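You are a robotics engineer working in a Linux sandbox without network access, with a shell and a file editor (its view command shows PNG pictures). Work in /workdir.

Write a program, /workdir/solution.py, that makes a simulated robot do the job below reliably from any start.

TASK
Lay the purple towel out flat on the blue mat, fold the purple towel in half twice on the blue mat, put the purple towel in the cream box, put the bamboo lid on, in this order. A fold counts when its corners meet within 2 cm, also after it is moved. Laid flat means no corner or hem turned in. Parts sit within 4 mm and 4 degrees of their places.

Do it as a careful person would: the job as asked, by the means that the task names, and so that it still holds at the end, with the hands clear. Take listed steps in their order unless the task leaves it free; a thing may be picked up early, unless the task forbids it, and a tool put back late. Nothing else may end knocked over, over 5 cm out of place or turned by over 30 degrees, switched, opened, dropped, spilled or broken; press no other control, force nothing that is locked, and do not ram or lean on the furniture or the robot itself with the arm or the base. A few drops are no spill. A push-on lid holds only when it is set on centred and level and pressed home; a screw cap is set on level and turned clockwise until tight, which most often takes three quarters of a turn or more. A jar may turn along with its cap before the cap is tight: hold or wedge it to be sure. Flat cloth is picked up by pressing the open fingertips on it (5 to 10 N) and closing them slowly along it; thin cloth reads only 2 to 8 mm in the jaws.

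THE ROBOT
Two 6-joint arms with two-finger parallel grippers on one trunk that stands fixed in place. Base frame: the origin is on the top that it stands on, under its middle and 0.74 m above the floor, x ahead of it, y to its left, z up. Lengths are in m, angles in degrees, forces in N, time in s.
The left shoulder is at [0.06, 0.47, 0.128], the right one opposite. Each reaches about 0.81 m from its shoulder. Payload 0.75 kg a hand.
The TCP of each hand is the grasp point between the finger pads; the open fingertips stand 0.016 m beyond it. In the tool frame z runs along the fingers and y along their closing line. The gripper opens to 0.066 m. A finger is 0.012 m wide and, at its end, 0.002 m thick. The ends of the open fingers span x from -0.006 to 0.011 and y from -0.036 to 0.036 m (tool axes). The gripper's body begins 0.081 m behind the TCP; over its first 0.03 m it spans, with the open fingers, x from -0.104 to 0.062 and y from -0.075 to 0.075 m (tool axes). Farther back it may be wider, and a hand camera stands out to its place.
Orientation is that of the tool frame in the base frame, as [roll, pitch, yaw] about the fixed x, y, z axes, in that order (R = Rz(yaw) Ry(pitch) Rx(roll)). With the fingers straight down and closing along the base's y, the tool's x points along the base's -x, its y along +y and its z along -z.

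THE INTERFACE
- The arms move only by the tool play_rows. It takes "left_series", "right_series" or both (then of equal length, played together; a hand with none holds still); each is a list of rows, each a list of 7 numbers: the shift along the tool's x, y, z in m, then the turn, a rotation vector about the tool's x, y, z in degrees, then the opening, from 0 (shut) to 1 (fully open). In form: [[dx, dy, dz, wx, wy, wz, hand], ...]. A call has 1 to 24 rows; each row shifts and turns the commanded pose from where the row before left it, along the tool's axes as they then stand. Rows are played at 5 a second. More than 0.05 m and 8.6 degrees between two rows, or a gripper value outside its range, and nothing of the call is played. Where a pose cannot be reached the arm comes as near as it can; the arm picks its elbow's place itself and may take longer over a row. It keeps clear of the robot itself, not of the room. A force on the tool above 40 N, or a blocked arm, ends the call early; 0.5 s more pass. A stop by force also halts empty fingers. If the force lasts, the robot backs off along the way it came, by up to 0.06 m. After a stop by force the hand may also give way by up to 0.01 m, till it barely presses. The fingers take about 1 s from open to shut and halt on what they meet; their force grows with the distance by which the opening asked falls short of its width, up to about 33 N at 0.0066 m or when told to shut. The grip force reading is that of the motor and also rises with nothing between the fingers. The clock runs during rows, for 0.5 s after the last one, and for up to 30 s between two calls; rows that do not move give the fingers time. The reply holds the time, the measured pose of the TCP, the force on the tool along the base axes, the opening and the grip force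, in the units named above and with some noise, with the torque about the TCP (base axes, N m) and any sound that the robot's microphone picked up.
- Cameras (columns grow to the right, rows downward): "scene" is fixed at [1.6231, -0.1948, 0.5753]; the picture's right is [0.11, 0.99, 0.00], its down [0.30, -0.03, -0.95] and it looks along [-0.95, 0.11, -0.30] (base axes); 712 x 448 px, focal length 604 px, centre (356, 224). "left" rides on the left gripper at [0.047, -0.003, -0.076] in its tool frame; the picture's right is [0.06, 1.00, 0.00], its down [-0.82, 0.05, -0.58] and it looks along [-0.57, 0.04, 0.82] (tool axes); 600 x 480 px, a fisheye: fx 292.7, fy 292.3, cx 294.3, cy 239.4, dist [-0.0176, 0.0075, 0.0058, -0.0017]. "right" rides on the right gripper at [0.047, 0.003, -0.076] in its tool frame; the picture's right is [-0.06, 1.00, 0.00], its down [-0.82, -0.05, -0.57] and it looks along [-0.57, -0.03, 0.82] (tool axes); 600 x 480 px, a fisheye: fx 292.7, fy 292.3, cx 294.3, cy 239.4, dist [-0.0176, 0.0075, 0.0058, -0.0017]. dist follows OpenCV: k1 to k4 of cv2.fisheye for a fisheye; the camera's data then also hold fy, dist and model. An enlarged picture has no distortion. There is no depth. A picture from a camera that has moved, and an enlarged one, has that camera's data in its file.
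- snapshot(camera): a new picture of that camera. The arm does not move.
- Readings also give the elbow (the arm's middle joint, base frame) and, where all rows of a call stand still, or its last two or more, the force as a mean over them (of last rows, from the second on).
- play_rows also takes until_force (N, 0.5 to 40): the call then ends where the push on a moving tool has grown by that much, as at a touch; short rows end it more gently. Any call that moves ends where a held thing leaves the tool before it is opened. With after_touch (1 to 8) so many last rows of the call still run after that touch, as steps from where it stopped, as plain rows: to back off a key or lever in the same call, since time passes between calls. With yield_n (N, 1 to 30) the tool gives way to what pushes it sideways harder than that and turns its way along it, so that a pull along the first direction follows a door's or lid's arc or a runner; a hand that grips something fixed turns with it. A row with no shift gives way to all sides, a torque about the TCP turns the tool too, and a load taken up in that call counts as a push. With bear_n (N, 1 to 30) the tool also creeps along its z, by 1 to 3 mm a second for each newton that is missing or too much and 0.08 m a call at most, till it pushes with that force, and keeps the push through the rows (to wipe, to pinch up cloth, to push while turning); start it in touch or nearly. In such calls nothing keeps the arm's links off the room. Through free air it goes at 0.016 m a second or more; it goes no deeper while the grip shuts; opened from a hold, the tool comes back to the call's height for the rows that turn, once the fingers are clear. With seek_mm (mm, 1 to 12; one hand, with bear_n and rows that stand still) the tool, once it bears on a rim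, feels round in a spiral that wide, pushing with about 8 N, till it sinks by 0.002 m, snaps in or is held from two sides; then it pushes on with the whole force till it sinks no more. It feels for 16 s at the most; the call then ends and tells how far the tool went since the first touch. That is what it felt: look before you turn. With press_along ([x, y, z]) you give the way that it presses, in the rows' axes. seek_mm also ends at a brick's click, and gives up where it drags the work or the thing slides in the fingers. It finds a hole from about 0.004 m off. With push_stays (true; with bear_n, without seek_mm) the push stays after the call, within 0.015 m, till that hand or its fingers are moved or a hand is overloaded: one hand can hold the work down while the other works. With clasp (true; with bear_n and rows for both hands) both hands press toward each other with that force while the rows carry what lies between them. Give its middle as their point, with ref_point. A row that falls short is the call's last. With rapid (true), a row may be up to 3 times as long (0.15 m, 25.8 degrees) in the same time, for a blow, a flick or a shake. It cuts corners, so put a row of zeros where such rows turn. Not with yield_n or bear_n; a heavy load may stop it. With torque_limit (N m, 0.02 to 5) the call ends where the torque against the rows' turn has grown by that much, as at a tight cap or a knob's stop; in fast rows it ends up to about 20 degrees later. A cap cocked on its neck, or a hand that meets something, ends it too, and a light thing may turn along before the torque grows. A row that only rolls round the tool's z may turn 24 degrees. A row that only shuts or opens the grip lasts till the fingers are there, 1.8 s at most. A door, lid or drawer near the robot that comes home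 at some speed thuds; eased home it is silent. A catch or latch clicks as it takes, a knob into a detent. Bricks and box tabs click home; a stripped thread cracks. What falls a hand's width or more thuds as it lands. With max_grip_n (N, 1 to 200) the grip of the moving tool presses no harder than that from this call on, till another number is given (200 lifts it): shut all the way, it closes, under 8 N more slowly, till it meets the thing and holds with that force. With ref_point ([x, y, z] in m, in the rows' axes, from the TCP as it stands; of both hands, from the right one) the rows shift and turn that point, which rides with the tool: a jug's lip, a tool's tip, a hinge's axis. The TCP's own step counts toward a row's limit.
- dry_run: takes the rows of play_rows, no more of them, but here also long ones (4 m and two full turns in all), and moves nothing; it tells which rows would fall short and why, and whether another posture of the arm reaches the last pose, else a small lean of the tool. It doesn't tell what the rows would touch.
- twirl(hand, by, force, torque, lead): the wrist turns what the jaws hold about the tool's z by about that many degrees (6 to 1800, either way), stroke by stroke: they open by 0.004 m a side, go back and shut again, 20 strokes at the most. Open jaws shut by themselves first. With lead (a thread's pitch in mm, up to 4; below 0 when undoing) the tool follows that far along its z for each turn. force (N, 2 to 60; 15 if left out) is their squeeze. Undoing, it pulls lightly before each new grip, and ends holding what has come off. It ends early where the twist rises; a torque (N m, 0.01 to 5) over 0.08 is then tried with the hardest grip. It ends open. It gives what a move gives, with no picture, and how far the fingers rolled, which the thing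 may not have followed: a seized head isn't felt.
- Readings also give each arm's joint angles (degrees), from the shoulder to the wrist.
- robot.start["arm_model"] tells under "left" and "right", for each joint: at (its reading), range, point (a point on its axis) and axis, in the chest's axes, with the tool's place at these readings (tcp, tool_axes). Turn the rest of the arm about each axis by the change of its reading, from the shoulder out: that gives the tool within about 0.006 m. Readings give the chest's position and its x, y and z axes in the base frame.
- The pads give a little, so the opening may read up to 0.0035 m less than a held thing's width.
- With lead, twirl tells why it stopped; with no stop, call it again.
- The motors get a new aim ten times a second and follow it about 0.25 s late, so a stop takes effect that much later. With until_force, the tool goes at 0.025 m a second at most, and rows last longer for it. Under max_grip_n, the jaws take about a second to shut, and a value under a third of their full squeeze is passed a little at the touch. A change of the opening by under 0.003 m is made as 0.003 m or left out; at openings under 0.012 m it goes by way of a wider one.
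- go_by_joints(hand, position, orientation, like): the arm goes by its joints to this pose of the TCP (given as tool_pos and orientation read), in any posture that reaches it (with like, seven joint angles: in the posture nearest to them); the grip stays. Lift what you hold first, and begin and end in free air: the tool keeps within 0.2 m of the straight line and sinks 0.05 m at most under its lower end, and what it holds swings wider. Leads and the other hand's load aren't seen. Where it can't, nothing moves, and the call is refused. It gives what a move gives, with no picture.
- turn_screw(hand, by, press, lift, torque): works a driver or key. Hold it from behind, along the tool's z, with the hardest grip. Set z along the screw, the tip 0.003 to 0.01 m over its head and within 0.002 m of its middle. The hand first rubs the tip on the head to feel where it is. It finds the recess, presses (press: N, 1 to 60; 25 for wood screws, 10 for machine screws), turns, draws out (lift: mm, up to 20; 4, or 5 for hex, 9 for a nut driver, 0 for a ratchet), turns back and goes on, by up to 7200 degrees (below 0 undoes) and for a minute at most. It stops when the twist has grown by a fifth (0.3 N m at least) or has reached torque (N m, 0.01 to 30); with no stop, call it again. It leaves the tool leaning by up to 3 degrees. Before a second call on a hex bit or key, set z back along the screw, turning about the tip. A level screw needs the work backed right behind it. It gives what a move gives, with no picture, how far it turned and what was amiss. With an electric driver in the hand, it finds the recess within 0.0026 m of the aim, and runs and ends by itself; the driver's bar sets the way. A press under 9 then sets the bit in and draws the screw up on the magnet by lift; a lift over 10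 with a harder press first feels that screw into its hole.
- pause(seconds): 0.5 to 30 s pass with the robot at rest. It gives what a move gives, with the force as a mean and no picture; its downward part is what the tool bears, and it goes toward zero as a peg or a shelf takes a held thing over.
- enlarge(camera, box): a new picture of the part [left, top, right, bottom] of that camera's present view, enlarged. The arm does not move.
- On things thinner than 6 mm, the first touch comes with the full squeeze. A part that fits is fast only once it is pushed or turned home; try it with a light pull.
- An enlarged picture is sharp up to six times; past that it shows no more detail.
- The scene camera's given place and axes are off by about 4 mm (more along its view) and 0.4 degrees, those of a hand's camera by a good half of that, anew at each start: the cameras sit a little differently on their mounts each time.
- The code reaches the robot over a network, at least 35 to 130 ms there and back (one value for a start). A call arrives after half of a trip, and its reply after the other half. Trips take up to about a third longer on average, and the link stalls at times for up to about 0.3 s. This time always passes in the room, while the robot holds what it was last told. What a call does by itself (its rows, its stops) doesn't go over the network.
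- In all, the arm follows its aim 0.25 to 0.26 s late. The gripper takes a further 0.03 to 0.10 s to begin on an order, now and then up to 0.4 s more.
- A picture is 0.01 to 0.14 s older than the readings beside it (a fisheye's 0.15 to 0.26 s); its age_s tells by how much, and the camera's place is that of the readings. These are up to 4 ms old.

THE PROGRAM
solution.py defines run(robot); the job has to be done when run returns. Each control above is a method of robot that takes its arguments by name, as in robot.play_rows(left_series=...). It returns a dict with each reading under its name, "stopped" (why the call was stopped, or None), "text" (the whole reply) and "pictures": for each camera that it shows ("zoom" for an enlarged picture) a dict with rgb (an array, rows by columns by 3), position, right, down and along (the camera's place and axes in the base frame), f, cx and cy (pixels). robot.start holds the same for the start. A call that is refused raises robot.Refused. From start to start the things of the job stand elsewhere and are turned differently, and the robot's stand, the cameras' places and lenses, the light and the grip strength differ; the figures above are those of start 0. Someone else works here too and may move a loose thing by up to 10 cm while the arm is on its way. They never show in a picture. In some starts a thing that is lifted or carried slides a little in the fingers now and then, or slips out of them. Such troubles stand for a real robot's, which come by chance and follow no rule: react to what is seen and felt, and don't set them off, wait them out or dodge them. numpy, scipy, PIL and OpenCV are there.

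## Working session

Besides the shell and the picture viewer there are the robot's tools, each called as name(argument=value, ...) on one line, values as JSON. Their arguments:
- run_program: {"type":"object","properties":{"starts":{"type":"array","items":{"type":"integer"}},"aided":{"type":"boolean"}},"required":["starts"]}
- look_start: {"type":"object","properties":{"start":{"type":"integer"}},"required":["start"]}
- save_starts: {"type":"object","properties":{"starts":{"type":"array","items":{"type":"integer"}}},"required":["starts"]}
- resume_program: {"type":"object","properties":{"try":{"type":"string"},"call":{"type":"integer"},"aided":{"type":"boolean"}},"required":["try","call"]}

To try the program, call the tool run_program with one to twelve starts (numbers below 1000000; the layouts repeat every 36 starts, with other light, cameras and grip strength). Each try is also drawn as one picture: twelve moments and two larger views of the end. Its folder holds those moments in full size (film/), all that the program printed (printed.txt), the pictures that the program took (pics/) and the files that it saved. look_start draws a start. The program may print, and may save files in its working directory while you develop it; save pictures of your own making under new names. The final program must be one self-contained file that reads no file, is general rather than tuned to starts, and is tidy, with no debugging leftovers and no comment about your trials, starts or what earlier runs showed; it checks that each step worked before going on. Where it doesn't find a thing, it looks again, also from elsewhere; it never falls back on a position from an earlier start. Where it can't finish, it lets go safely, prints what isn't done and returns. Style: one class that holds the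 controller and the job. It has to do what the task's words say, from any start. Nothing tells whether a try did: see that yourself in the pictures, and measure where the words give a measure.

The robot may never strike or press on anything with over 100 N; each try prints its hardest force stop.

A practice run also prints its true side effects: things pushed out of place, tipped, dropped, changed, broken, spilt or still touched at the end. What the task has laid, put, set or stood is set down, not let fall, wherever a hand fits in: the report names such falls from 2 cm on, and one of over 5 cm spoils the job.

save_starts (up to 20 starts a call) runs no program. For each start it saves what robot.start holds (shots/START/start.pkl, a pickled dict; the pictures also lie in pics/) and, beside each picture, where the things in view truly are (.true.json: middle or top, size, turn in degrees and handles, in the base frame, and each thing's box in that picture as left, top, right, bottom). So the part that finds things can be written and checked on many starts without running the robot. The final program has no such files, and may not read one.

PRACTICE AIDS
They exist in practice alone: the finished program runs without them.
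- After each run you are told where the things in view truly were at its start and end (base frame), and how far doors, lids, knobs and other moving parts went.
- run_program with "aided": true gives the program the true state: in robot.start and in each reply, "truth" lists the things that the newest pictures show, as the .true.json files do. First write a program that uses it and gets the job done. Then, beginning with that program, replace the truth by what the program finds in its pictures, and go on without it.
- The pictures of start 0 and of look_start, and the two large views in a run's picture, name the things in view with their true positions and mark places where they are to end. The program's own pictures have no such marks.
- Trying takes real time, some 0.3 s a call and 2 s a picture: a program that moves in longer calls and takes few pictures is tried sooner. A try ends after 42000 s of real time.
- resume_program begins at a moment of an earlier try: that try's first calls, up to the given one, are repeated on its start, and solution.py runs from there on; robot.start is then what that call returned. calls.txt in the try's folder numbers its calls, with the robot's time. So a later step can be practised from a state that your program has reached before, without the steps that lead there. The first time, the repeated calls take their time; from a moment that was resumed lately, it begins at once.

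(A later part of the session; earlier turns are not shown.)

View /workdir/view/a.png

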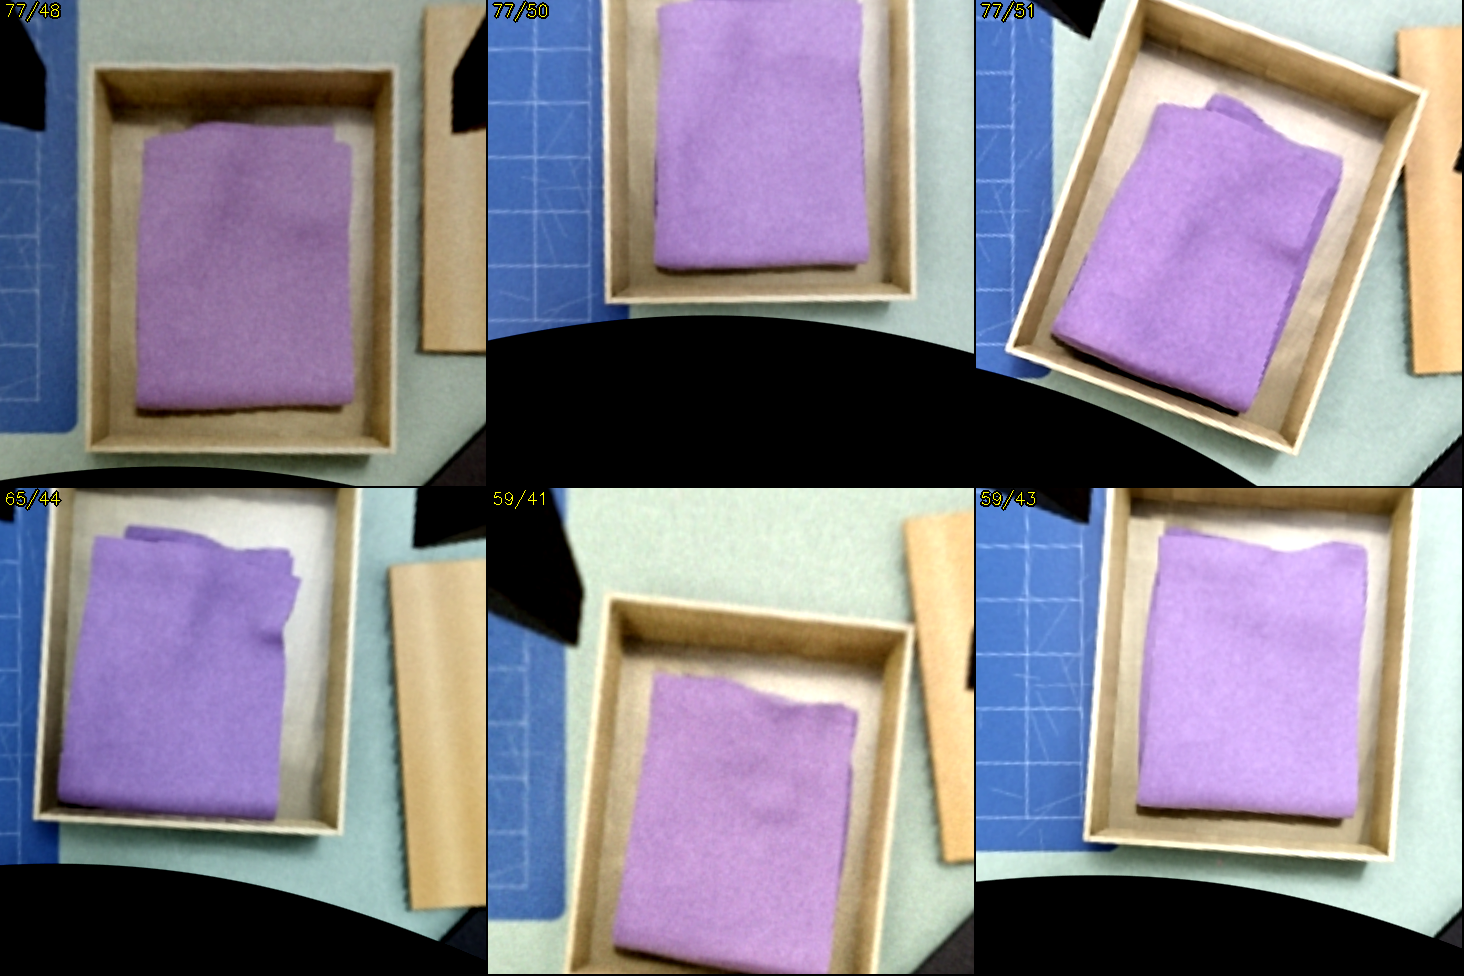

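```bash
cd /workdir; python dev/t_rel.py 77 2>&1 | cut -c1-170; python dev/t_rel.py 59 2>&1 | cut -c1-170; diff <(grep -n "^LAYING" dev/core_v[5-9].py) /dev/null; grep -n -A3 "LAYING\|0.148" dev/job_v[4-6].py | head -30
```

```text
-- 77 48 130
138 o66.1 tilt 20 tip[242 -20 12] bottom-tip(in,side,z)[-24 48 -8] rel[[4 -2 5] [8 2 16] [-9 -3 12]] spread 18
139 o13.2 tilt 29 tip[247 12 11] bottom-tip(in,side,z)[-27 22 -6] rel[[15 15 18] [14 24 45] [6 16 19]] spread 28
141 o12.3 tilt 43 tip[241 78 248] bottom-tip(in,side,z)[-23 27 -16] rel[[12 13 21] [6 26 46] [2 14 20]] spread 26
148 o11.5 tilt 21 tip[312 -274 30] bottom-tip(in,side,z)[-25 20 -5] rel[[16 12 16] [24 23 47] [8 9 18]] spread 33
149 o44.8 tilt 14 tip[324 -277 20] bottom-tip(in,side,z)[-27 31 -5] rel[[3 -2 22] [13 5 48] [-3 -4 25]] spread 19
-- 77 50 131
138 o66.1 tilt 19 tip[231 -65 11] bottom-tip(in,side,z)[-15 41 -8] rel[[-6 0 6] [-14 3 11] [4 3 25]] spread 17
139 o12.5 tilt 28 tip[237 -36 10] bottom-tip(in,side,z)[-16 36 -4] rel[[-1 3 11] [-9 6 20] [12 1 47]] spread 22
141 o11.0 tilt 34 tip[242 40 246] bottom-tip(in,side,z)[-14 33 -6] rel[[-2 4 10] [-11 8 20] [6 4 47]] spread 17
149 o44.8 tilt 14 tip[430 -298 18] bottom-tip(in,side,z)[-18 33 -4] rel[[2 -1 10] [-5 2 16] [8 5 35]] spread 14
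-- 77 51 141
148 o65.9 tilt 19 tip[231 -15 12] bottom-tip(in,side,z)[-12 23 -9] rel[[-8 1 7] [-12 8 14] [4 -2 17]] spread 19
149 o11.8 tilt 28 tip[239 14 10] bottom-tip(in,side,z)[-8 17 2] rel[[-9 0 0] [-16 3 16] [5 3 28]] spread 21
151 o10.6 tilt 44 tip[247 96 235] bottom-tip(in,side,z)[-8 18 -5] rel[[-7 0 -2] [-16 6 9] [-3 7 28]] spread 17
158 o10.2 tilt 21 tip[321 -287 26] bottom-tip(in,side,z)[-21 12 1] rel[[-6 0 4] [-9 8 15] [12 12 31]] spread 21
159 o45.1 tilt 14 tip[334 -291 17] bottom-tip(in,side,z)[-9 15 -2] rel[[-18 7 2] [-25 13 10] [-5 10 18]] spread 28
-- 59 41 169
176 o66.0 tilt 19 tip[260 -38 12] bottom-tip(in,side,z)[-7 68 -9] rel[[-8 4 6] [-17 2 11] [-11 1 21]] spread 17
177 o15.2 tilt 28 tip[262 -6 9] bottom-tip(in,side,z)[-29 57 -3] rel[[-7 0 4] [-11 -7 7] [0 3 35]] spread 15
179 o14.6 tilt 41 tip[262 69 243] bottom-tip(in,side,z)[-26 55 -16] rel[[-4 5 4] [-7 0 8] [1 14 30]] spread 16
186 o8.7 tilt 21 tip[266 -266 28] bottom-tip(in,side,z)[-28 39 -17] rel[[-8 -9 5] [-3 -2 12] [6 13 41]] spread 26
187 o13.3 tilt 20 tip[266 -266 23] bottom-tip(in,side,z)[-30 42 -13] rel[[-9 -11 4] [-4 -2 11] [6 11 42]] spread 26
188 o66.0 tilt 9 tip[285 -267 12] bottom-tip(in,side,z)[-12 46 -1] rel[[-8 -2 4] [-1 8 12] [3 -1 35]] spread 12
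189 o65.7 tilt 2 tip[284 -272 69] bottom-tip(in,side,z)[-19 52 -61] rel[[-9 -1 5] [-2 8 10] [1 3 19]] spread 11
-- 59 42 166
173 o66.0 tilt 19 tip[272 -74 12] bottom-tip(in,side,z)[-15 57 -9] rel[[-8 1 6] [-15 7 10] [-6 -2 21]] spread 17
174 o11.7 tilt 28 tip[278 -47 10] bottom-tip(in,side,z)[-35 45 3] rel[[-4 -3 8] [-10 1 12] [20 7 43]] spread 30
176 o10.7 tilt 35 tip[279 31 247] bottom-tip(in,side,z)[-30 47 -7] rel[[1 5 6] [-5 9 10] [22 12 44]] spread 27
184 o12.5 tilt 20 tip[355 -282 22] bottom-tip(in,side,z)[-39 31 5] rel[[4 -7 8] [-3 6 1] [20 24 32]] spread 35
185 o66.0 tilt 8 tip[375 -277 13] bottom-tip(in,side,z)[-13 38 19] rel[[4 -5 10] [-3 11 9] [20 17 26]] spread 28
186 o66.0 tilt 3 tip[373 -280 63] bottom-tip(in,side,z)[-32 44 -52] rel[[2 -10 4] [5 12 -3] [14 18 12]] spread 30
-- 59 43 167
175 o66.0 tilt 19 tip[282 -65 12] bottom-tip(in,side,z)[-17 70 -9] rel[[-8 -1 6] [-13 -1 11] [-3 -2 22]] spread 13
176 o12.0 tilt 29 tip[290 -33 12] bottom-tip(in,side,z)[-38 49 -9] rel[[-3 -4 7] [-8 -4 17] [12 15 46]] spread 28
178 o11.2 tilt 37 tip[284 39 245] bottom-tip(in,side,z)[-29 49 -28] rel[[-1 6 14] [-6 9 20] [12 25 57]] spread 28
186 o13.7 tilt 20 tip[366 -283 26] bottom-tip(in,side,z)[-42 38 -1] rel[[7 9 8] [2 8 12] [23 16 52]] spread 28
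187 o66.0 tilt 8 tip[383 -281 11] bottom-tip(in,side,z)[-34 42 -1] rel[[8 10 9] [2 14 13] [9 13 32]] spread 16
188 o65.7 tilt 3 tip[382 -286 62] bottom-tip(in,side,z)[-42 46 -54] rel[[9 10 8] [4 14 11] [11 12 28]] spread 16
1,5d0
< dev/core_v5.py:32:LAYING = [(0.08, 0.25), (0.08, 0.18), (0.062, 0.148), (0.012, 0.1), (-0.035, 0.068), (-0.052, 0.054), (-0.027, 0.025)]
< dev/core_v6.py:32:LAYING = [(0.08, 0.25), (0.08, 0.18), (0.062, 0.148), (0.012, 0.1), (-0.035, 0.068), (-0.052, 0.054), (-0.027, 0.025)]
< dev/core_v7.py:35:LAYING = [(0.08, 0.25), (0.08, 0.18), (0.062, 0.148), (0.012, 0.1), (-0.03, 0.068), (-0.042, 0.054), (-0.033, 0.025)]
< dev/core_v8.py:35:LAYING = [(0.08, 0.25), (0.08, 0.18), (0.062, 0.148), (0.012, 0.1), (-0.03, 0.068), (-0.042, 0.054), (-0.033, 0.025)]
< dev/core_v9.py:35:LAYING = [(0.08, 0.25), (0.08, 0.18), (0.062, 0.148), (0.012, 0.1), (-0.03, 0.068), (-0.042, 0.054), (-0.033, 0.025)]
dev/job_v4.py:518:        stages = [(0.075, 0.25), (0.075, 0.18), (0.052, 0.148), (-0.002, 0.09), (-0.027, 0.037)]
dev/job_v4.py-519-        for part in (stages[:2], stages[2:4]):
dev/job_v4.py-520-            lay_down(self.box[:2], self.box[3], part)
dev/job_v4.py-521-            if self.box_moved(before):
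--
dev/job_v5.py:553:            self.carry_stack(home, inward, LAYING[-1:])
dev/job_v5.py-554-            self.release_stack(inward)
dev/job_v5.py-555-            raise Setback("the fingers did not catch all layers")
dev/job_v5.py-556-        self.carry_stack(home, inward, [(-0.01, 0.08), (0.04, 0.16), (0.04, 0.25)])
dev/job_v5.py:557:        for stages in (LAYING[:2], LAYING[2:4]):
dev/job_v5.py-558-            self.carry_stack(middle, way, stages)
dev/job_v5.py-559-            moved = self.box_moved(before)
dev/job_v5.py-560-            if moved or self.reading["right_opening"] < STACK_LEAST:
dev/job_v5.py:561:                self.carry_stack(middle, way, LAYING[:1])
dev/job_v5.py:562:                self.carry_stack(home, inward, LAYING)
dev/job_v5.py-563-                self.release_stack(inward)
dev/job_v5.py-564-                raise Setback("the box was moved" if moved else "a layer slipped out of the fingers")
dev/job_v5.py:565:        self.carry_stack(middle, way, LAYING[4:])
dev/job_v5.py-566-        self.release_stack(way)
dev/job_v5.py-567-        view, top = self.find_box(), 0.004 + 4 * LAYER
dev/job_v5.py-568-        towel = outline_of([view], top)
--
dev/job_v6.py:553:            self.carry_stack(home, inward, LAYING[-1:])
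dev/job_v6.py-554-            self.release_stack(inward)
dev/job_v6.py-555-            raise Setback("the fingers did not catch all layers")
dev/job_v6.py-556-        self.carry_stack(home, inward, [(-0.01, 0.08), (0.04, 0.16), (0.04, 0.25)])
dev/job_v6.py:557:        for stages in (LAYING[:2], LAYING[2:4]):
dev/job_v6.py-558-            self.carry_stack(middle, way, stages)
dev/job_v6.py-559-            moved = self.box_moved(before)
dev/job_v6.py-560-            if moved or self.reading["right_opening"] < STACK_LEAST:
```

```bash
cd /workdir; cat dev/x_body_closed.py; grep -l "closed" runs/*/solution.py | head; for d in $(grep -l "closed" runs/*/solution.py | xargs -n1 dirname); do echo == $d; cut -c1-220 $d/printed.txt | head -30; done
```

```text
import json
k = int(open('/workdir/dev/k.txt').read()); open('/workdir/dev/k.txt', 'w').write(str(k + 1))
P = json.load(open('/workdir/dev/variants.json')); print('VARIANT', P['list'][k]); P = P['base'] | P['list'][k]
Z = []
def rep(tag, way):
    c = true(); R = np.array([[way[0], way[1], 0], [-way[1], way[0], 0], [0, 0, 1]]); t = j.robot.known['purple towel']
    print(tag, f"o{j.reading['right_opening']*1000:.1f}", 'tip', f(j.pose('right')[:3]), 'bottom-tip', f((c[0] - j.pose('right')[:3]) @ R.T), 'rel(out,side,z)', f((c[1:] - c[0]) @ R.T), 'mid', f(t['centre']), 'top', t['top_z'], 'spread', round(1000 * np.linalg.norm(c[:, None, :2] - c[:, :2], axis=-1).max()))
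def zoom(tag, at, half=70):
    j.reading = j.robot.pause(seconds=0.5); j.just_moved = False
    q = project(j.box_seen, np.array(at)); box = [int(q[0] - half), int(q[1] - 0.75 * half), int(q[0] + half), int(q[1] + 0.75 * half)]
    Z.append((tag, j.robot.enlarge(camera='scene', box=box)['pictures']['zoom']['rgb'])); pickle.dump(Z, open('zoom.pkl', 'wb'))
quad = quad_of(towel)[0]; mid = quad.mean(0)
rep('start', np.array([0, -1.]))
j.travel({'left': posture('left', mid, 0.035, -150)})
j.move({'left': [posture('left', mid, 0.016, -150)]})
j.play({'left': [[*j.pose('left'), 1]] * 4}, bear_n=3)
here = j.pose('left')
j.play({'left': [[*(here + [0, 0, 0, a, 0, 0]), 1] for a in np.linspace(0, 182, 24)[1:]]}, bear_n=3)
j.move({'left': [j.pose('left') + [0, 0, 0.05, 0, 0, 0]]})
towel = j.survey(0.022)
near_right, near_left, far_left, far_right = quad_of(towel)[0]
inward = unit(near_left + far_left - near_right - far_right); edge = (near_right + far_right) / 2
rep('turned', inward); print('inward', inward)
way = -heading(j.box[3]); middle = j.box[:2]; home = edge + 0.08 * inward
W, T0 = P['w'], P['t0']
def pose(height): return pinning(np.array([*edge + P['pin'] * inward, height]), inward, W, T0)[:6]
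j.travel({'right': pose(0.06)}, W / FULL_OPENING)
j.settle({'right': pose(0.036)}, 0.003)
j.move({'right': [pose(4 * LAYER)]})
j.play({'right': [[*j.pose('right'), W / FULL_OPENING]] * 4}, bear_n=P['f'])
pin = j.inner_tip('right', W); zoom('pressed', [*home, 0.04])
rows = [pinning(pin, inward, w, min(np.degrees(np.arcsin(min(1, W * np.sin(np.radians(T0)) / w))), P['t1'])) for w in np.linspace(W, STACK_HELD, P['n'])][1:]
j.play({'right': [*rows, [*rows[-1][:6], 0]]}, bear_n=P['f']); j.holding.add('right')
rep('pinched', inward); zoom('pinched', [*home, 0.04])
j.carry_stack(home, inward, [(-0.04, 0.055), (-0.01, 0.11), (0.04, 0.18), (0.04, 0.26)])
rep('hanging', inward); zoom('hanging', [*home + 0.04 * inward, 0.17], 90)
for n, stages in enumerate(P['laying']):
    j.carry_stack(middle, way, stages); rep(f'stage {n}', way)
pin = j.let_down('right', way, STACK_HELD, (P['open'], 9), 0.03); rep('open', way)
j.move({'right': [pinning(pin + [0, 0, rise], way, P['open'], 2) for rise in (0.003, 0.06)]}); rep('up', way)
Z.append(('end', j.find_box().rgb)); pickle.dump(Z, open('zoom.pkl', 'wb')); rep('end', way)
print('box', j.box, [(t['centre'], t['yaw']) for n, t in j.robot.known.items() if n == 'cream box'])
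runs/005_start0/solution.py
runs/005_start1/solution.py
runs/005_start2/solution.py
runs/005_start3/solution.py
runs/005_start4/solution.py
runs/005_start5/solution.py
runs/005_start6/solution.py
runs/005_start9/solution.py
runs/006_start0/solution.py
runs/006_start1/solution.py
== runs/005_start0
== runs/005_start1
== runs/005_start2
== runs/005_start3
== runs/005_start4
== runs/005_start5
== runs/005_start6
== runs/005_start9
== runs/006_start0
== runs/006_start1
== runs/006_start2
== runs/006_start3
Traceback (most recent call last):
  File "solution.py", line 444, in run
    try: experiment(j)
         ~~~~~~~~~~^^^
  File "solution.py", line 473, in experiment
    pinch(j,'right',c[:2]-.025*d,bearing(-d))
    ~~~~~^^^^^^^^^^^^^^^^^^^^^^^^^^^^^^^^^^^^
  File "solution.py", line 455, in pinch
    j.move({h:[P(h,xy,.09,yaw,True),P(h,xy,.05,yaw,True)]},grip=1); j.look(h)
               ~^^^^^^^^^^^^^^^^^^^
  File "solution.py", line 450, in P
    assert p is not None,(h,xy,z,yaw)
           ^^^^^^^^^^^^^
AssertionError: ('right', array([0.3442, 0.1859]), 0.09, 94.06416756525513)
== runs/006_start4
== runs/006_start5
== runs/007_start0
== runs/007_start1
== runs/007_start2
== runs/007_start3
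== runs/008_start0
== runs/008_start1
== runs/008_start2
== runs/008_start3
== runs/008_start4
== runs/008_start5
== runs/009_start5
== runs/010_start5
== runs/011_start10
== runs/011_start11
== runs/011_start12
== runs/011_start13
== runs/011_start14
== runs/011_start15
== runs/011_start16
== runs/011_start17
== runs/012_start18
Trying again: stopped in row 1 (right hand): the force on the tool passed its limit at 43 N (the readings are from after the stop); the commanded pose is now the measured one.
Trying again: stopped in row 1 (right hand): the force on the tool passed its limit at 46 N (the readings are from after the stop); the commanded pose is now the measured one.
Trying again: the lid cannot be made out in the hand.
Trying again: the lid is not where it was.
Trying again: the box or the lid is not in sight.
Trying again: the box or the lid is not in sight.
Stopped: the lid does not go on.
Not done: put the lid on.
== runs/012_start19
Trying again: a hand does not get to its place.
While clearing the hands: a hand does not get to its place.
Trying again: no long edge lies open.
Trying again: no long edge lies open.
Trying again: no long edge lies open.
Trying again: no long edge lies open.
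Trying again: stopped in row 2 (right hand): the force on the tool passed its limit at 42 N (the readings are from after the stop); the commanded pose is now the measured one.
Trying again: the load slipped out of the fingers.
Stopped: the towel does not come to lie as it should.
Not done: lay the towel flat, fold it once, fold it twice, put it in the box, put the lid on.
== runs/012_start20
Trying again: no long edge lies open.
Trying again: the towel does not lie inside the box.
Trying again: the towel did not hang by a corner.
Trying again: no long edge lies open.
Trying again: no long edge lies open.
Stopped: the towel does not come to lie as it should.
Not done: fold it twice, put it in the box, put the lid on.
== runs/012_start21
Trying again: the box was moved.
Trying again: the lid is not where it was.
Trying again: the box was moved.
Trying again: the lid is not where it was.
Trying again: the lid is not where it was.
Trying again: the lid is not where it was.
Stopped: the lid does not go on.
Not done: put the lid on.
== runs/013_start10
Trying again: the load slipped out of the fingers.
Trying again: the lid did not sink into its seat.
== runs/013_start13
== runs/013_start15
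== runs/013_start16
== runs/013_start18
Trying again: the lid is not where it was.
== runs/013_start21
Trying again: the lid did not sink into its seat.
Trying again: the lid did not sink into its seat.
Trying again: the box or the lid is not in sight.
Trying again: the box or the lid is not in sight.
Traceback (most recent call last):
  File "solution.py", line 636, in move
    self.play({hand: path[:24] for hand, path in paths.items()})
    ~~~~~~~~~^^^^^^^^^^^^^^^^^^^^^^^^^^^^^^^^^^^^^^^^^^^^^^^^^^^
  File "solution.py", line 609, in play
    self.reading, self.just_moved = self.robot.play_rows(**series, **options), True
                                    ~~~~~~~~~~~~~~~~~~~~^^^^^^^^^^^^^^^^^^^^^
  File "solution.py", line 1171, in f
    if s.t > CAP: raise KeyboardInterrupt('cap')
                  ^^^^^^^^^^^^^^^^^^^^^^^^^^^^^^
KeyboardInterrupt: cap
== runs/013_start22
== runs/013_start23
Trying again: the box is not where it was.
== runs/014_start24
Trying again: no long edge lies open.
Trying again: the towel's free corner has not trailed out.
Trying again: the towel's free corner has not trailed out.
Traceback (most recent call last):
  File "solution.py", line 1216, in picture
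    v = super().picture(camera)
  File "solution.py", line 699, in picture
    self.reading, self.just_moved = self.robot.pause(seconds=0.5), False
                                    ~~~~~~~~~~~~~~~~^^^^^^^^^^^^^
  File "solution.py", line 1192, in f
    if s.t > CAP: raise KeyboardInterrupt('cap')
                  ^^^^^^^^^^^^^^^^^^^^^^^^^^^^^^
KeyboardInterrupt: cap
== runs/014_start25
Trying again: no long edge lies open.
Trying again: a hand does not get to its place.
Trying again: no long edge lies open.
Trying again: the towel's free corner has not trailed out.
Traceback (most recent call last):
  File "solution.py", line 638, in move
    self.play({hand: path[:24] for hand, path in paths.items()})
    ~~~~~~~~~^^^^^^^^^^^^^^^^^^^^^^^^^^^^^^^^^^^^^^^^^^^^^^^^^^^
  File "solution.py", line 609, in play
    self.reading, self.just_moved = self.robot.play_rows(**series, **options), True
                                    ~~~~~~~~~~~~~~~~~~~~^^^^^^^^^^^^^^^^^^^^^
  File "solution.py", line 1192, in f
    if s.t > CAP: raise KeyboardInterrupt('cap')
                  ^^^^^^^^^^^^^^^^^^^^^^^^^^^^^^
KeyboardInterrupt: cap
== runs/014_start26
Trying again: no long edge lies open.
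Trying again: a hand does not get to its place.
While clearing the hands: a hand does not get to its place.
Stopped: a hand does not get to its place.
While clearing the hands: a hand does not get to its place.
Not done: lay the towel flat, fold it once, fold it twice, put it in the box, put the lid on.
== runs/014_start27
The job is done.
== runs/014_start28
Stopped: a hand does not get to its place.
While clearing the hands: a hand does not get to its place.
Not done: fold it twice, put it in the box, put the lid on.
== runs/014_start29
Trying again: the towel's free corner has not trailed out.
Trying again: no long edge lies open.
Trying again: the towel's free corner has not trailed out.
Trying again: no long edge lies open.
Trying again: a hand does not get to its place.
Trying again: the towel's free corner has not trailed out.
Trying again: the towel's free corner has not trailed out.
Traceback (most recent call last):
  File "solution.py", line 923, in spread
    self.take_tail()
    ~~~~~~~~~~~~~~^^
  File "solution.py", line 1245, in f
    try: return getattr(TowelJob, name)(s, *a, **k)
                ~~~~~~~~~~~~~~~~~~~~~~~^^^^^^^^^^^^
  File "solution.py", line 969, in take_tail
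    raise Setback("the towel's free corner has not trailed out")
<run_path>.Setback: the towel's free corner has not trailed out

During handling of the above exception, another exception occurred:

Traceback (most recent call last):
  File "solution.py", line 666, in release
    self.play({hand: [[*self.pose(hand), grip]] for hand in hands})
    ~~~~~~~~~^^^^^^^^^^^^^^^^^^^^^^^^^^^^^^^^^^^^^^^^^^^^^^^^^^^^^^
  File "solution.py", line 609, in play
    self.reading, self.just_moved = self.robot.play_rows(**series, **options), True
                                    ~~~~~~~~~~~~~~~~~~~~^^^^^^^^^^^^^^^^^^^^^
  File "solution.py", line 1192, in f
    if s.t > CAP: raise KeyboardInterrupt('cap')
                  ^^^^^^^^^^^^^^^^^^^^^^^^^^^^^^
== runs/015_start30
Trying again: the load slipped out of the fingers.
Traceback (most recent call last):
  File "solution.py", line 1240, in picture
    v = super().picture(camera)
  File "solution.py", line 730, in picture
    self.reading, self.just_moved = self.robot.pause(seconds=0.5), False
                                    ~~~~~~~~~~~~~~~~^^^^^^^^^^^^^
  File "solution.py", line 1215, in f
    if s.t > CAP: raise KeyboardInterrupt('cap')
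                  ^^^^^^^^^^^^^^^^^^^^^^^^^^^^^^
KeyboardInterrupt: cap
== runs/015_start31
Traceback (most recent call last):
  File "solution.py", line 1240, in picture
    v = super().picture(camera)
  File "solution.py", line 730, in picture
    self.reading, self.just_moved = self.robot.pause(seconds=0.5), False
                                    ~~~~~~~~~~~~~~~~^^^^^^^^^^^^^
  File "solution.py", line 1215, in f
    if s.t > CAP: raise KeyboardInterrupt('cap')
                  ^^^^^^^^^^^^^^^^^^^^^^^^^^^^^^
KeyboardInterrupt: cap
== runs/015_start32
Trying again: a hand does not get to its place.
Trying again: a hand does not get to its place.
Trying again: a hand does not get to its place.
Trying again: the towel did not hang by a corner.
Trying again: the towel is not where it was.
Trying again: a hand does not get to its place.
Trying again: the towel did not hang by a corner.
Trying again: the towel is not where it was.
Trying again: the towel is not where it was.
Traceback (most recent call last):
  File "solution.py", line 1240, in picture
    v = super().picture(camera)
  File "solution.py", line 730, in picture
    self.reading, self.just_moved = self.robot.pause(seconds=0.5), False
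                                    ~~~~~~~~~~~~~~~~^^^^^^^^^^^^^
  File "solution.py", line 1215, in f
    if s.t > CAP: raise KeyboardInterrupt('cap')
                  ^^^^^^^^^^^^^^^^^^^^^^^^^^^^^^
KeyboardInterrupt: cap
== runs/015_start33
The job is done.
== runs/016_start33
== runs/017_start33
== runs/018_start33
== runs/019_start33
== runs/020_start33
== runs/021_start33
== runs/022_start33
== runs/023_start33
== runs/024_start33
== runs/025_start33
== runs/026_start33
== runs/027_start33
== runs/028_start33
== runs/029_start33
== runs/030_start33
== runs/031_start33
== runs/032_start33
== runs/033_start33
== runs/034_start33
Traceback (most recent call last):
  File "solution.py", line 1234, in f
    try: r = getattr(s._r, name)(**k)
             ~~~~~~~~~~~~~~~~~~~^^^^^
Refused: row 1 steps farther than a row can; nothing moved
== runs/035_start33
Traceback (most recent call last):
  File "solution.py", line 1234, in f
    try: r = getattr(s._r, name)(**k)
             ~~~~~~~~~~~~~~~~~~~^^^^^
Refused: row 1 steps farther than a row can; nothing moved
== runs/036_start33
== runs/037_start33
== runs/038_start33
== runs/039_start33
Traceback (most recent call last):
  File "solution.py", line 1356, in run
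    try: experiment(j)
         ~~~~~~~~~~^^^
  File "solution.py", line 1369, in experiment
    try: j.put_in_box(a[0])
         ~~~~~~~~~~~~^^^^^^
  File "solution.py", line 1330, in f
    os.makedirs('states', exist_ok=True); pickle.dump((s.state(), a), open(f'states/{s.robot.n}_{name}.pkl', 'wb'))
                                          ~~~~~~~~~~~^^^^^^^^^^^^^^^^^^^^^^^^^^^^^^^^^^^^^^^^^^^^^^^^^^^^^^^^^^^^^^
AttributeError: Can't get local object 'experiment.<locals>.release_stack'
== runs/040_start33
Traceback (most recent call last):
  File "solution.py", line 1356, in run
    try: experiment(j)
< truncated lines 343-519 >
...]] mid [293 56 11] top 0.029 spread 21
turned o65.8 tip [233 -97 323] bottom-tip [74 -160 -319] rel(out,side,z) [[-1 -6 6] [8 -12 12] [16 4 21]] mid [300 54 11] top 0.028 spread 20
inward [-0.0178  0.9998]
pinched o10.4 tip [302 17 12] bottom-tip [-39 -81 -8] rel(out,side,z) [[2 -14 14] [8 -19 17] [17 -5 27]] mid [304 56 13] top 0.046 spread 21
hanging o9.8 tip [293 103 268] bottom-tip [-36 -2 -64] rel(out,side,z) [[-24 -18 15] [-21 -36 17] [-14 -52 67]] mid [297 119 218] top 0.299 spread 54
stage 0 o9.8 tip [203 -223 212] bottom-tip [-69 -1 -46] rel(out,side,z) [[-16 -39 28] [-11 -47 26] [25 -75 58]] mid [210 -222 163] top 0.244 spread 79
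stage 1 o9.8 tip [287 -252 128] bottom-tip [-69 0 -45] rel(out,side,z) [[-18 -37 27] [-12 -42 23] [20 -73 57]] mid [294 -251 80] top 0.161 spread 75
stage 2 o9.8 tip [349 -266 31] bottom-tip [-59 19 -7] rel(out,side,z) [[0 -17 -10] [7 -42 -16] [12 -68 -5]] mid [328 -264 25] top 0.066 spread 69
open o55.2 tip [365 -271 23] bottom-tip [-39 14 -15] rel(out,side,z) [[3 -13 0] [13 -63 0] [17 -69 2]] mid [325 -263 23] top 0.057 spread 71
up o55.0 tip [369 -278 83] bottom-tip [-40 10 -72] rel(out,side,z) [[3 -16 -3] [14 -64 -3] [16 -73 5]] mid [329 -265 26] top 0.064 spread 74
end o65.9 tip [282 -246 311] bottom-tip [-132 13 -300] rel(out,side,z) [[3 -16 -3] [14 -64 -3] [16 -73 5]] mid [329 -265 26] top 0.064 spread 74
box [  0.3022  -0.2536   0.052  -18.8978   0.5989  -0.5272] [([0.309, -0.245, 0.028], 71.0)]
== runs/056_start15
VARIANT {}
start o65.8 tip [231 -97 324] bottom-tip [-63 -13 -320] rel(out,side,z) [[6 -1 6] [11 7 12] [-6 16 21]] mid [293 56 11] top 0.029 spread 21
turned o65.8 tip [232 -90 322] bottom-tip [249 -109 -318] rel(out,side,z) [[6 -1 6] [13 8 12] [-3 17 20]] mid [296 63 11] top 0.028 spread 20
inward [0.1941 0.981 ]
pinched o9.0 tip [277 2 11] bottom-tip [152 -83 -7] rel(out,side,z) [[5 -1 6] [12 7 12] [-4 16 20]] mid [297 66 12] top 0.038 spread 20
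hanging o8.3 tip [293 96 235] bottom-tip [-14 -30 -196] rel(out,side,z) [[39 -52 26] [50 -48 38] [58 -42 66]] mid [305 116 163] top 0.256 spread 72
stage 0 o8.3 tip [203 -220 211] bottom-tip [-51 -61 -186] rel(out,side,z) [[42 -21 12] [51 -10 20] [66 -7 44]] mid [211 -214 137] top 0.238 spread 66
stage 1 o8.3 tip [285 -254 127] bottom-tip [59 -83 -119] rel(out,side,z) [[12 -7 11] [21 8 12] [1 4 18]] mid [275 -241 64] top 0.155 spread 23
stage 2 o8.3 tip [351 -266 30] bottom-tip [131 -73 -22] rel(out,side,z) [[13 -6 12] [20 10 12] [-1 3 21]] mid [306 -246 20] top 0.058 spread 22
open o54.6 tip [366 -272 21] bottom-tip [141 -74 -13] rel(out,side,z) [[14 -6 11] [21 10 12] [0 4 21]] mid [314 -249 18] top 0.045 spread 23
up o54.7 tip [369 -277 86] bottom-tip [146 -78 -78] rel(out,side,z) [[13 -6 11] [20 10 12] [0 4 21]] mid [314 -250 17] top 0.038 spread 22
end o65.8 tip [282 -246 311] bottom-tip [53 -77 -303] rel(out,side,z) [[13 -6 11] [20 10 12] [0 4 21]] mid [314 -250 17] top 0.038 spread 22
box [  0.3065  -0.2547   0.0526 -18.7776   0.2235   0.0486] [([0.313, -0.246, 0.028], 71.0)]
== runs/057_start15
VARIANT {}
start o65.8 tip [231 -97 324] bottom-tip [63 13 -320] rel(out,side,z) [[-6 1 6] [-11 -7 12] [6 -16 21]] mid [293 56 11] top 0.029 spread 21
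pressed o65.8 tip [283 22 14] bottom-tip [-56 65 -10] rel(out,side,z) [[-6 0 6] [-11 -8 13] [7 -19 25]] mid [293 56 11] top 0.03 spread 23
pinched o17.4 tip [284 25 13] bottom-tip [-51 57 -9] rel(out,side,z) [[-6 0 6] [-9 -9 13] [8 -19 21]] mid [292 52 13] top 0.038 spread 24
hanging o15.5 tip [282 89 248] bottom-tip [10 41 -81] rel(out,side,z) [[-16 4 7] [-21 2 10] [-27 0 37]] mid [294 105 214] top 0.276 spread 27
stage 0 o15.0 tip [207 -229 176] bottom-tip [-9 54 -74] rel(out,side,z) [[-19 3 14] [-22 -1 17] [-28 -11 45]] mid [208 -221 139] top 0.2 spread 30
stage 1 o15.0 tip [275 -248 90] bottom-tip [-13 52 -74] rel(out,side,z) [[-16 5 14] [-20 0 17] [-26 -9 46]] mid [272 -237 57] top 0.114 spread 27
stage 2 o14.9 tip [338 -269 26] bottom-tip [49 60 -18] rel(out,side,z) [[-46 -7 -1] [-57 -6 0] [-88 -12 0]] mid [316 -252 24] top 0.058 spread 89
down o14.7 tip [337 -270 27] bottom-tip [50 59 -19] rel(out,side,z) [[-47 -8 -1] [-58 -6 0] [-89 -13 0]] mid [315 -252 24] top 0.058 spread 90
open o65.8 tip [345 -274 26] bottom-tip [77 57 -18] rel(out,side,z) [[-45 -6 -1] [-56 -3 0] [-106 -2 0]] mid [301 -248 23] top 0.057 spread 106
up o65.8 tip [343 -276 63] bottom-tip [79 55 -55] rel(out,side,z) [[-46 -6 -1] [-58 -4 0] [-106 1 0]] mid [301 -248 26] top 0.056 spread 106
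end o65.8 tip [281 -247 315] bottom-tip [10 63 -307] rel(out,side,z) [[-46 -6 -1] [-58 -4 0] [-106 1 0]] mid [301 -248 26] top 0.057 spread 106
== runs/058_start15
VARIANT {}
start o65.8 tip [231 -97 324] bottom-tip [63 13 -320] rel(out,side,z) [[-6 1 6] [-11 -7 12] [6 -16 21]] mid [293 56 11] top 0.029 spread 21
pinched o11.4 tip [285 8 12] bottom-tip [-30 41 -7] rel(out,side,z) [[-5 0 5] [-5 -4 11] [25 -2 50]] mid [297 64 13] top 0.055 spread 30
hanging o10.9 tip [274 84 259] bottom-tip [-17 43 -26] rel(out,side,z) [[-4 8 4] [-8 1 9] [6 9 47]] mid [283 87 202] top 0.292 spread 16
half o10.7 tip [283 -258 104] bottom-tip [-36 43 -3] rel(out,side,z) [[3 7 7] [0 1 11] [28 0 42]] mid [272 -240 58] top 0.143 spread 28
laid o10.7 tip [332 -270 29] bottom-tip [-38 41 2] rel(out,side,z) [[5 9 4] [1 3 8] [30 3 37]] mid [299 -246 23] top 0.068 spread 30
down o10.7 tip [330 -269 27] bottom-tip [-38 41 2] rel(out,side,z) [[5 9 4] [1 3 7] [32 3 38]] mid [299 -246 22] top 0.067 spread 32
half open o39.0 tip [338 -272 13] bottom-tip [-46 43 -2] rel(out,side,z) [[3 7 7] [-1 -3 10] [16 -1 35]] mid [301 -247 19] top 0.052 spread 17
open o65.9 tip [352 -275 12] bottom-tip [-29 50 1] rel(out,side,z) [[4 6 9] [-4 -1 10] [12 -7 30]] mid [302 -245 18] top 0.049 spread 17
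up o65.9 tip [355 -283 63] bottom-tip [-35 46 -55] rel(out,side,z) [[4 7 8] [-4 0 10] [10 -2 28]] mid [308 -248 19] top 0.043 spread 14
end o65.9 tip [280 -244 314] bottom-tip [-118 58 -306] rel(out,side,z) [[4 7 8] [-4 0 10] [10 -2 28]] mid [308 -248 19] top 0.043 spread 14
box [  0.3015  -0.2525   0.0523 -19.192    0.5536  -0.6637] [([0.308, -0.244, 0.028], 71.0)]
== runs/059_start40
Trying again: the towel did not hang by a corner.
Trying again: the load slipped out of the fingers.
Traceback (most recent call last):
  File "solution.py", line 1412, in picture
    v = super().picture(camera)
  File "solution.py", line 806, in picture
    self.reading, self.just_moved = self.robot.pause(seconds=0.5), False
                                    ~~~~~~~~~~~~~~~~^^^^^^^^^^^^^
  File "solution.py", line 1387, in f
    if s.t > CAP: raise KeyboardInterrupt('cap')
                  ^^^^^^^^^^^^^^^^^^^^^^^^^^^^^^
KeyboardInterrupt: cap
== runs/059_start41
The job is done.
== runs/059_start42
Trying again: the box was moved.
Trying again: the box was moved.
Trying again: the box was moved.
Trying again: the box was moved.
Trying again: the box was moved.
Stopped: the lid does not go on.
Not done: put the lid on.
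== runs/059_start43
The job is done.
== runs/060_start42
VARIANT {'side': 0.035, 'mid': 0.018}
start o65.8 tip [237 -110 120] bottom-tip [22 24 -117] rel(out,side,z) [[-8 1 6] [-15 7 10] [-6 -2 21]] mid [283 0 12] top 0.032 spread 17
pinched o13.0 tip [253 -39 10] bottom-tip [-11 34 -5] rel(out,side,z) [[-4 -3 9] [-16 1 10] [-12 -1 49]] mid [283 8 13] top 0.054 spread 16
hanging o12.2 tip [250 34 228] bottom-tip [-9 31 -7] rel(out,side,z) [[-5 -1 9] [-15 3 10] [-15 1 49]] mid [271 38 167] top 0.27 spread 16
over o10.9 tip [256 -325 184] bottom-tip [-9 31 -6] rel(out,side,z) [[1 -3 12] [-12 2 13] [-1 6 51]] mid [252 -312 118] top 0.229 spread 14
half o10.9 tip [312 -308 98] bottom-tip [-9 30 -6] rel(out,side,z) [[1 -3 12] [-13 1 13] [-4 5 51]] mid [286 -300 49] top 0.143 spread 15
laid o10.9 tip [369 -289 29] bottom-tip [-9 30 -5] rel(out,side,z) [[1 -3 12] [-12 1 13] [-4 4 50]] mid [313 -286 22] top 0.074 spread 14
down o13.8 tip [367 -290 22] bottom-tip [-11 30 -5] rel(out,side,z) [[2 -4 12] [-11 1 12] [-3 4 49]] mid [311 -287 20] top 0.067 spread 14
open o65.8 tip [389 -285 13] bottom-tip [-29 28 -5] rel(out,side,z) [[2 0 6] [-3 9 9] [10 11 19]] mid [314 -285 18] top 0.036 spread 14
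up o66.0 tip [387 -287 65] bottom-tip [-33 26 -57] rel(out,side,z) [[1 1 6] [-4 11 9] [8 11 16]] mid [314 -285 18] top 0.036 spread 14
end o66.0 tip [309 -291 312] bottom-tip [-108 45 -304] rel(out,side,z) [[1 1 6] [-4 11 9] [8 11 16]] mid [314 -285 18] top 0.036 spread 14
depth 0.010343142692290516 [0.1423 0.1816 0.1356 0.1913] True
== runs/061_start42
VARIANT {'f': 2}
start o65.8 tip [237 -110 121] bottom-tip [22 24 -118] rel(out,side,z) [[-8 1 6] [-15 7 10] [-6 -2 21]] mid [283 0 12] top 0.032 spread 17
pinched o11.4 tip [254 -38 12] bottom-tip [-8 34 -3] rel(out,side,z) [[-5 -1 9] [-16 2 13] [-10 1 45]] mid [283 8 14] top 0.054 spread 16
hanging o10.7 tip [250 34 227] bottom-tip [-8 31 -5] rel(out,side,z) [[-6 0 9] [-16 4 14] [-11 4 46]] mid [269 29 166] top 0.269 spread 17
over o10.4 tip [254 -316 182] bottom-tip [-11 26 -4] rel(out,side,z) [[2 5 10] [-7 9 20] [3 11 48]] mid [252 -302 117] top 0.226 spread 11
half o10.4 tip [312 -308 99] bottom-tip [-11 26 -5] rel(out,side,z) [[2 5 11] [-8 8 20] [1 10 49]] mid [288 -294 49] top 0.143 spread 11
laid o10.4 tip [371 -297 29] bottom-tip [-10 26 -4] rel(out,side,z) [[2 5 10] [-8 9 20] [3 11 48]] mid [318 -285 22] top 0.073 spread 12
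down o13.5 tip [371 -297 26] bottom-tip [-13 26 -3] rel(out,side,z) [[2 4 9] [-8 8 18] [6 11 49]] mid [318 -285 22] top 0.072 spread 14
open o65.8 tip [393 -296 15] bottom-tip [0 25 -3] rel(out,side,z) [[-12 7 16] [-16 15 20] [-1 13 41]] mid [319 -286 20] top 0.056 spread 22
up o65.5 tip [391 -297 66] bottom-tip [-23 27 -57] rel(out,side,z) [[-7 -1 2] [-13 5 4] [-4 9 22]] mid [321 -285 20] top 0.042 spread 14
end o65.5 tip [309 -291 312] bottom-tip [-102 45 -303] rel(out,side,z) [[-7 0 2] [-13 6 4] [-4 10 23]] mid [321 -285 20] top 0.042 spread 15
depth 0.02140820743953746 [0.1429 0.183  0.1347 0.1793] True
in box: mid [3 -1] corner [-83 66] box [0.324, -0.285, 0.028] quad [[94 69] [95 -74] [-87 -67] [-85 68]]
== runs/062_start42
VARIANT {'side': 0.025, 'mid': 0.025, 'rot': -12, 'f': 4}
start o65.8 tip [237 -110 121] bottom-tip [22 24 -118] rel(out,side,z) [[-8 1 6] [-15 7 10] [-6 -2 21]] mid [283 0 12] top 0.032 spread 17
pinched o11.4 tip [245 -41 13] bottom-tip [-9 24 -7] rel(out,side,z) [[-2 -1 12] [-13 5 16] [-11 1 47]] mid [284 5 14] top 0.053 spread 14
hanging o10.7 tip [240 37 224] bottom-tip [-10 20 -6] rel(out,side,z) [[-1 2 14] [-12 8 17] [-10 3 48]] mid [266 34 159] top 0.266 spread 14
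over o10.4 tip [250 -322 185] bottom-tip [-9 18 -8] rel(out,side,z) [[2 1 16] [-7 10 22] [-2 9 49]] mid [250 -303 116] top 0.226 spread 13
half o10.4 tip [318 -310 97] bottom-tip [-8 18 -8] rel(out,side,z) [[1 1 16] [-8 10 22] [-5 9 48]] mid [289 -294 46] top 0.137 spread 13
laid o10.4 tip [369 -305 31] bottom-tip [-7 18 -8] rel(out,side,z) [[1 0 16] [-7 10 22] [-3 8 48]] mid [316 -286 22] top 0.072 spread 13
down o13.3 tip [369 -305 26] bottom-tip [-10 19 -5] rel(out,side,z) [[4 -1 12] [-5 9 17] [2 9 45]] mid [315 -287 22] top 0.067 spread 13
open o66.0 tip [390 -303 15] bottom-tip [-10 22 -4] rel(out,side,z) [[-5 2 3] [-6 13 7] [20 16 28]] mid [316 -288 20] top 0.046 spread 28
up o66.0 tip [388 -306 62] bottom-tip [-27 12 -54] rel(out,side,z) [[-7 -2 1] [-11 7 4] [3 13 24]] mid [318 -286 20] top 0.043 spread 18
end o66.0 tip [307 -293 311] bottom-tip [-106 33 -303] rel(out,side,z) [[-7 -2 1] [-11 7 4] [3 13 24]] mid [318 -286 20] top 0.043 spread 18
depth 0.023500671368023626 [0.1416 0.1783 0.1382 0.1765] True
in box: mid [4 -1] corner [-84 61] box [0.322, -0.286, 0.028] quad [[94 70] [96 -72] [-82 -74] [-83 64]]
== runs/063_start42
VARIANT {}
start o65.8 tip [237 -110 121] bottom-tip [22 24 -118] rel(out,side,z) [[-8 1 6] [-15 7 10] [-6 -2 21]] mid [283 0 12] top 0.032 spread 17
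pinched o13.0 tip [253 -37 11] bottom-tip [-8 34 -3] rel(out,side,z) [[-4 -1 3] [-17 1 6] [-12 0 45]] mid [284 10 13] top 0.054 spread 17
hanging o12.0 tip [251 34 229] bottom-tip [-5 33 -5] rel(out,side,z) [[-6 -1 4] [-17 2 7] [-15 2 47]] mid [271 36 168] top 0.272 spread 17
over o11.2 tip [255 -316 182] bottom-tip [-7 30 -11] rel(out,side,z) [[0 -1 11] [-12 3 16] [-4 9 54]] mid [254 -301 116] top 0.226 spread 12
half o11.2 tip [311 -309 98] bottom-tip [-7 29 -11] rel(out,side,z) [[0 0 11] [-13 3 16] [-5 8 54]] mid [288 -294 48] top 0.142 spread 13
laid o11.2 tip [372 -299 30] bottom-tip [-10 27 -12] rel(out,side,z) [[0 0 11] [-12 2 17] [-5 9 54]] mid [321 -285 22] top 0.074 spread 12
down o13.5 tip [371 -300 23] bottom-tip [-12 27 -10] rel(out,side,z) [[2 0 9] [-8 4 12] [-1 9 54]] mid [319 -286 21] top 0.068 spread 11
open o66.0 tip [391 -292 13] bottom-tip [-5 32 -5] rel(out,side,z) [[-4 2 4] [-16 8 0] [-9 15 25]] mid [323 -285 20] top 0.05 spread 18
up o65.5 tip [388 -294 65] bottom-tip [-13 34 -57] rel(out,side,z) [[-5 3 3] [-17 10 0] [-11 13 18]] mid [325 -285 20] top 0.044 spread 20
end o65.5 tip [309 -291 312] bottom-tip [-88 61 -304] rel(out,side,z) [[-5 3 3] [-17 10 0] [-11 13 18]] mid [325 -285 20] top 0.044 spread 20
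depth 0.016675207705761266 [0.1423 0.1769 0.1314 0.1798] True
in box: mid [5 0] corner [-74 68] box [0.33, -0.283, 0.028] quad [[103 62] [89 -80] [-86 -58] [-77 73]]
== runs/064_start42
VARIANT {'laying': [[-0.025, 0.068], [-0.036, 0.05], [-0.038, 0.022]]}
start o65.8 tip [237 -110 121] bottom-tip [22 24 -118] rel(out,side,z) [[-8 1 6] [-15 7 10] [-6 -2 21]] mid [283 0 12] top 0.032 spread 17
pinched o11.7 tip [255 -39 11] bottom-tip [-11 34 -6] rel(out,side,z) [[-4 0 12] [-13 3 15] [-7 1 49]] mid [284 8 14] top 0.054 spread 14
hanging o10.7 tip [250 34 227] bottom-tip [-10 32 -7] rel(out,side,z) [[-4 1 12] [-13 4 14] [-9 4 48]] mid [270 37 165] top 0.268 spread 14
over o10.4 tip [255 -316 182] bottom-tip [-10 28 -6] rel(out,side,z) [[1 5 10] [-8 7 17] [2 10 50]] mid [253 -301 116] top 0.226 spread 11
half o10.4 tip [311 -308 98] bottom-tip [-11 28 -7] rel(out,side,z) [[2 5 10] [-8 6 18] [1 9 51]] mid [288 -294 48] top 0.142 spread 10
laid o10.7 tip [374 -299 26] bottom-tip [-14 24 -5] rel(out,side,z) [[2 6 9] [-8 8 16] [3 12 49]] mid [319 -287 22] top 0.07 spread 12
down o13.8 tip [375 -299 21] bottom-tip [-14 26 -6] rel(out,side,z) [[1 4 10] [-8 5 17] [3 10 51]] mid [318 -287 21] top 0.066 spread 13
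open o66.0 tip [396 -290 15] bottom-tip [7 29 -6] rel(out,side,z) [[-13 2 24] [-19 9 29] [1 8 50]] mid [318 -287 21] top 0.06 spread 21
up o65.8 tip [394 -292 66] bottom-tip [-10 36 -58] rel(out,side,z) [[-5 2 3] [-13 8 2] [-6 10 20]] mid [321 -286 20] top 0.043 spread 16
end o65.8 tip [309 -290 311] bottom-tip [-90 63 -303] rel(out,side,z) [[-5 2 3] [-13 8 2] [-6 10 20]] mid [321 -286 20] top 0.043 spread 16
depth 0.017271838890594984 [0.1457 0.1824 0.1384 0.1752] True
in box: mid [11 0] corner [-72 68] box [0.332, -0.283, 0.028] quad [[102 70] [102 -76] [-81 -67] [-73 71]]
```

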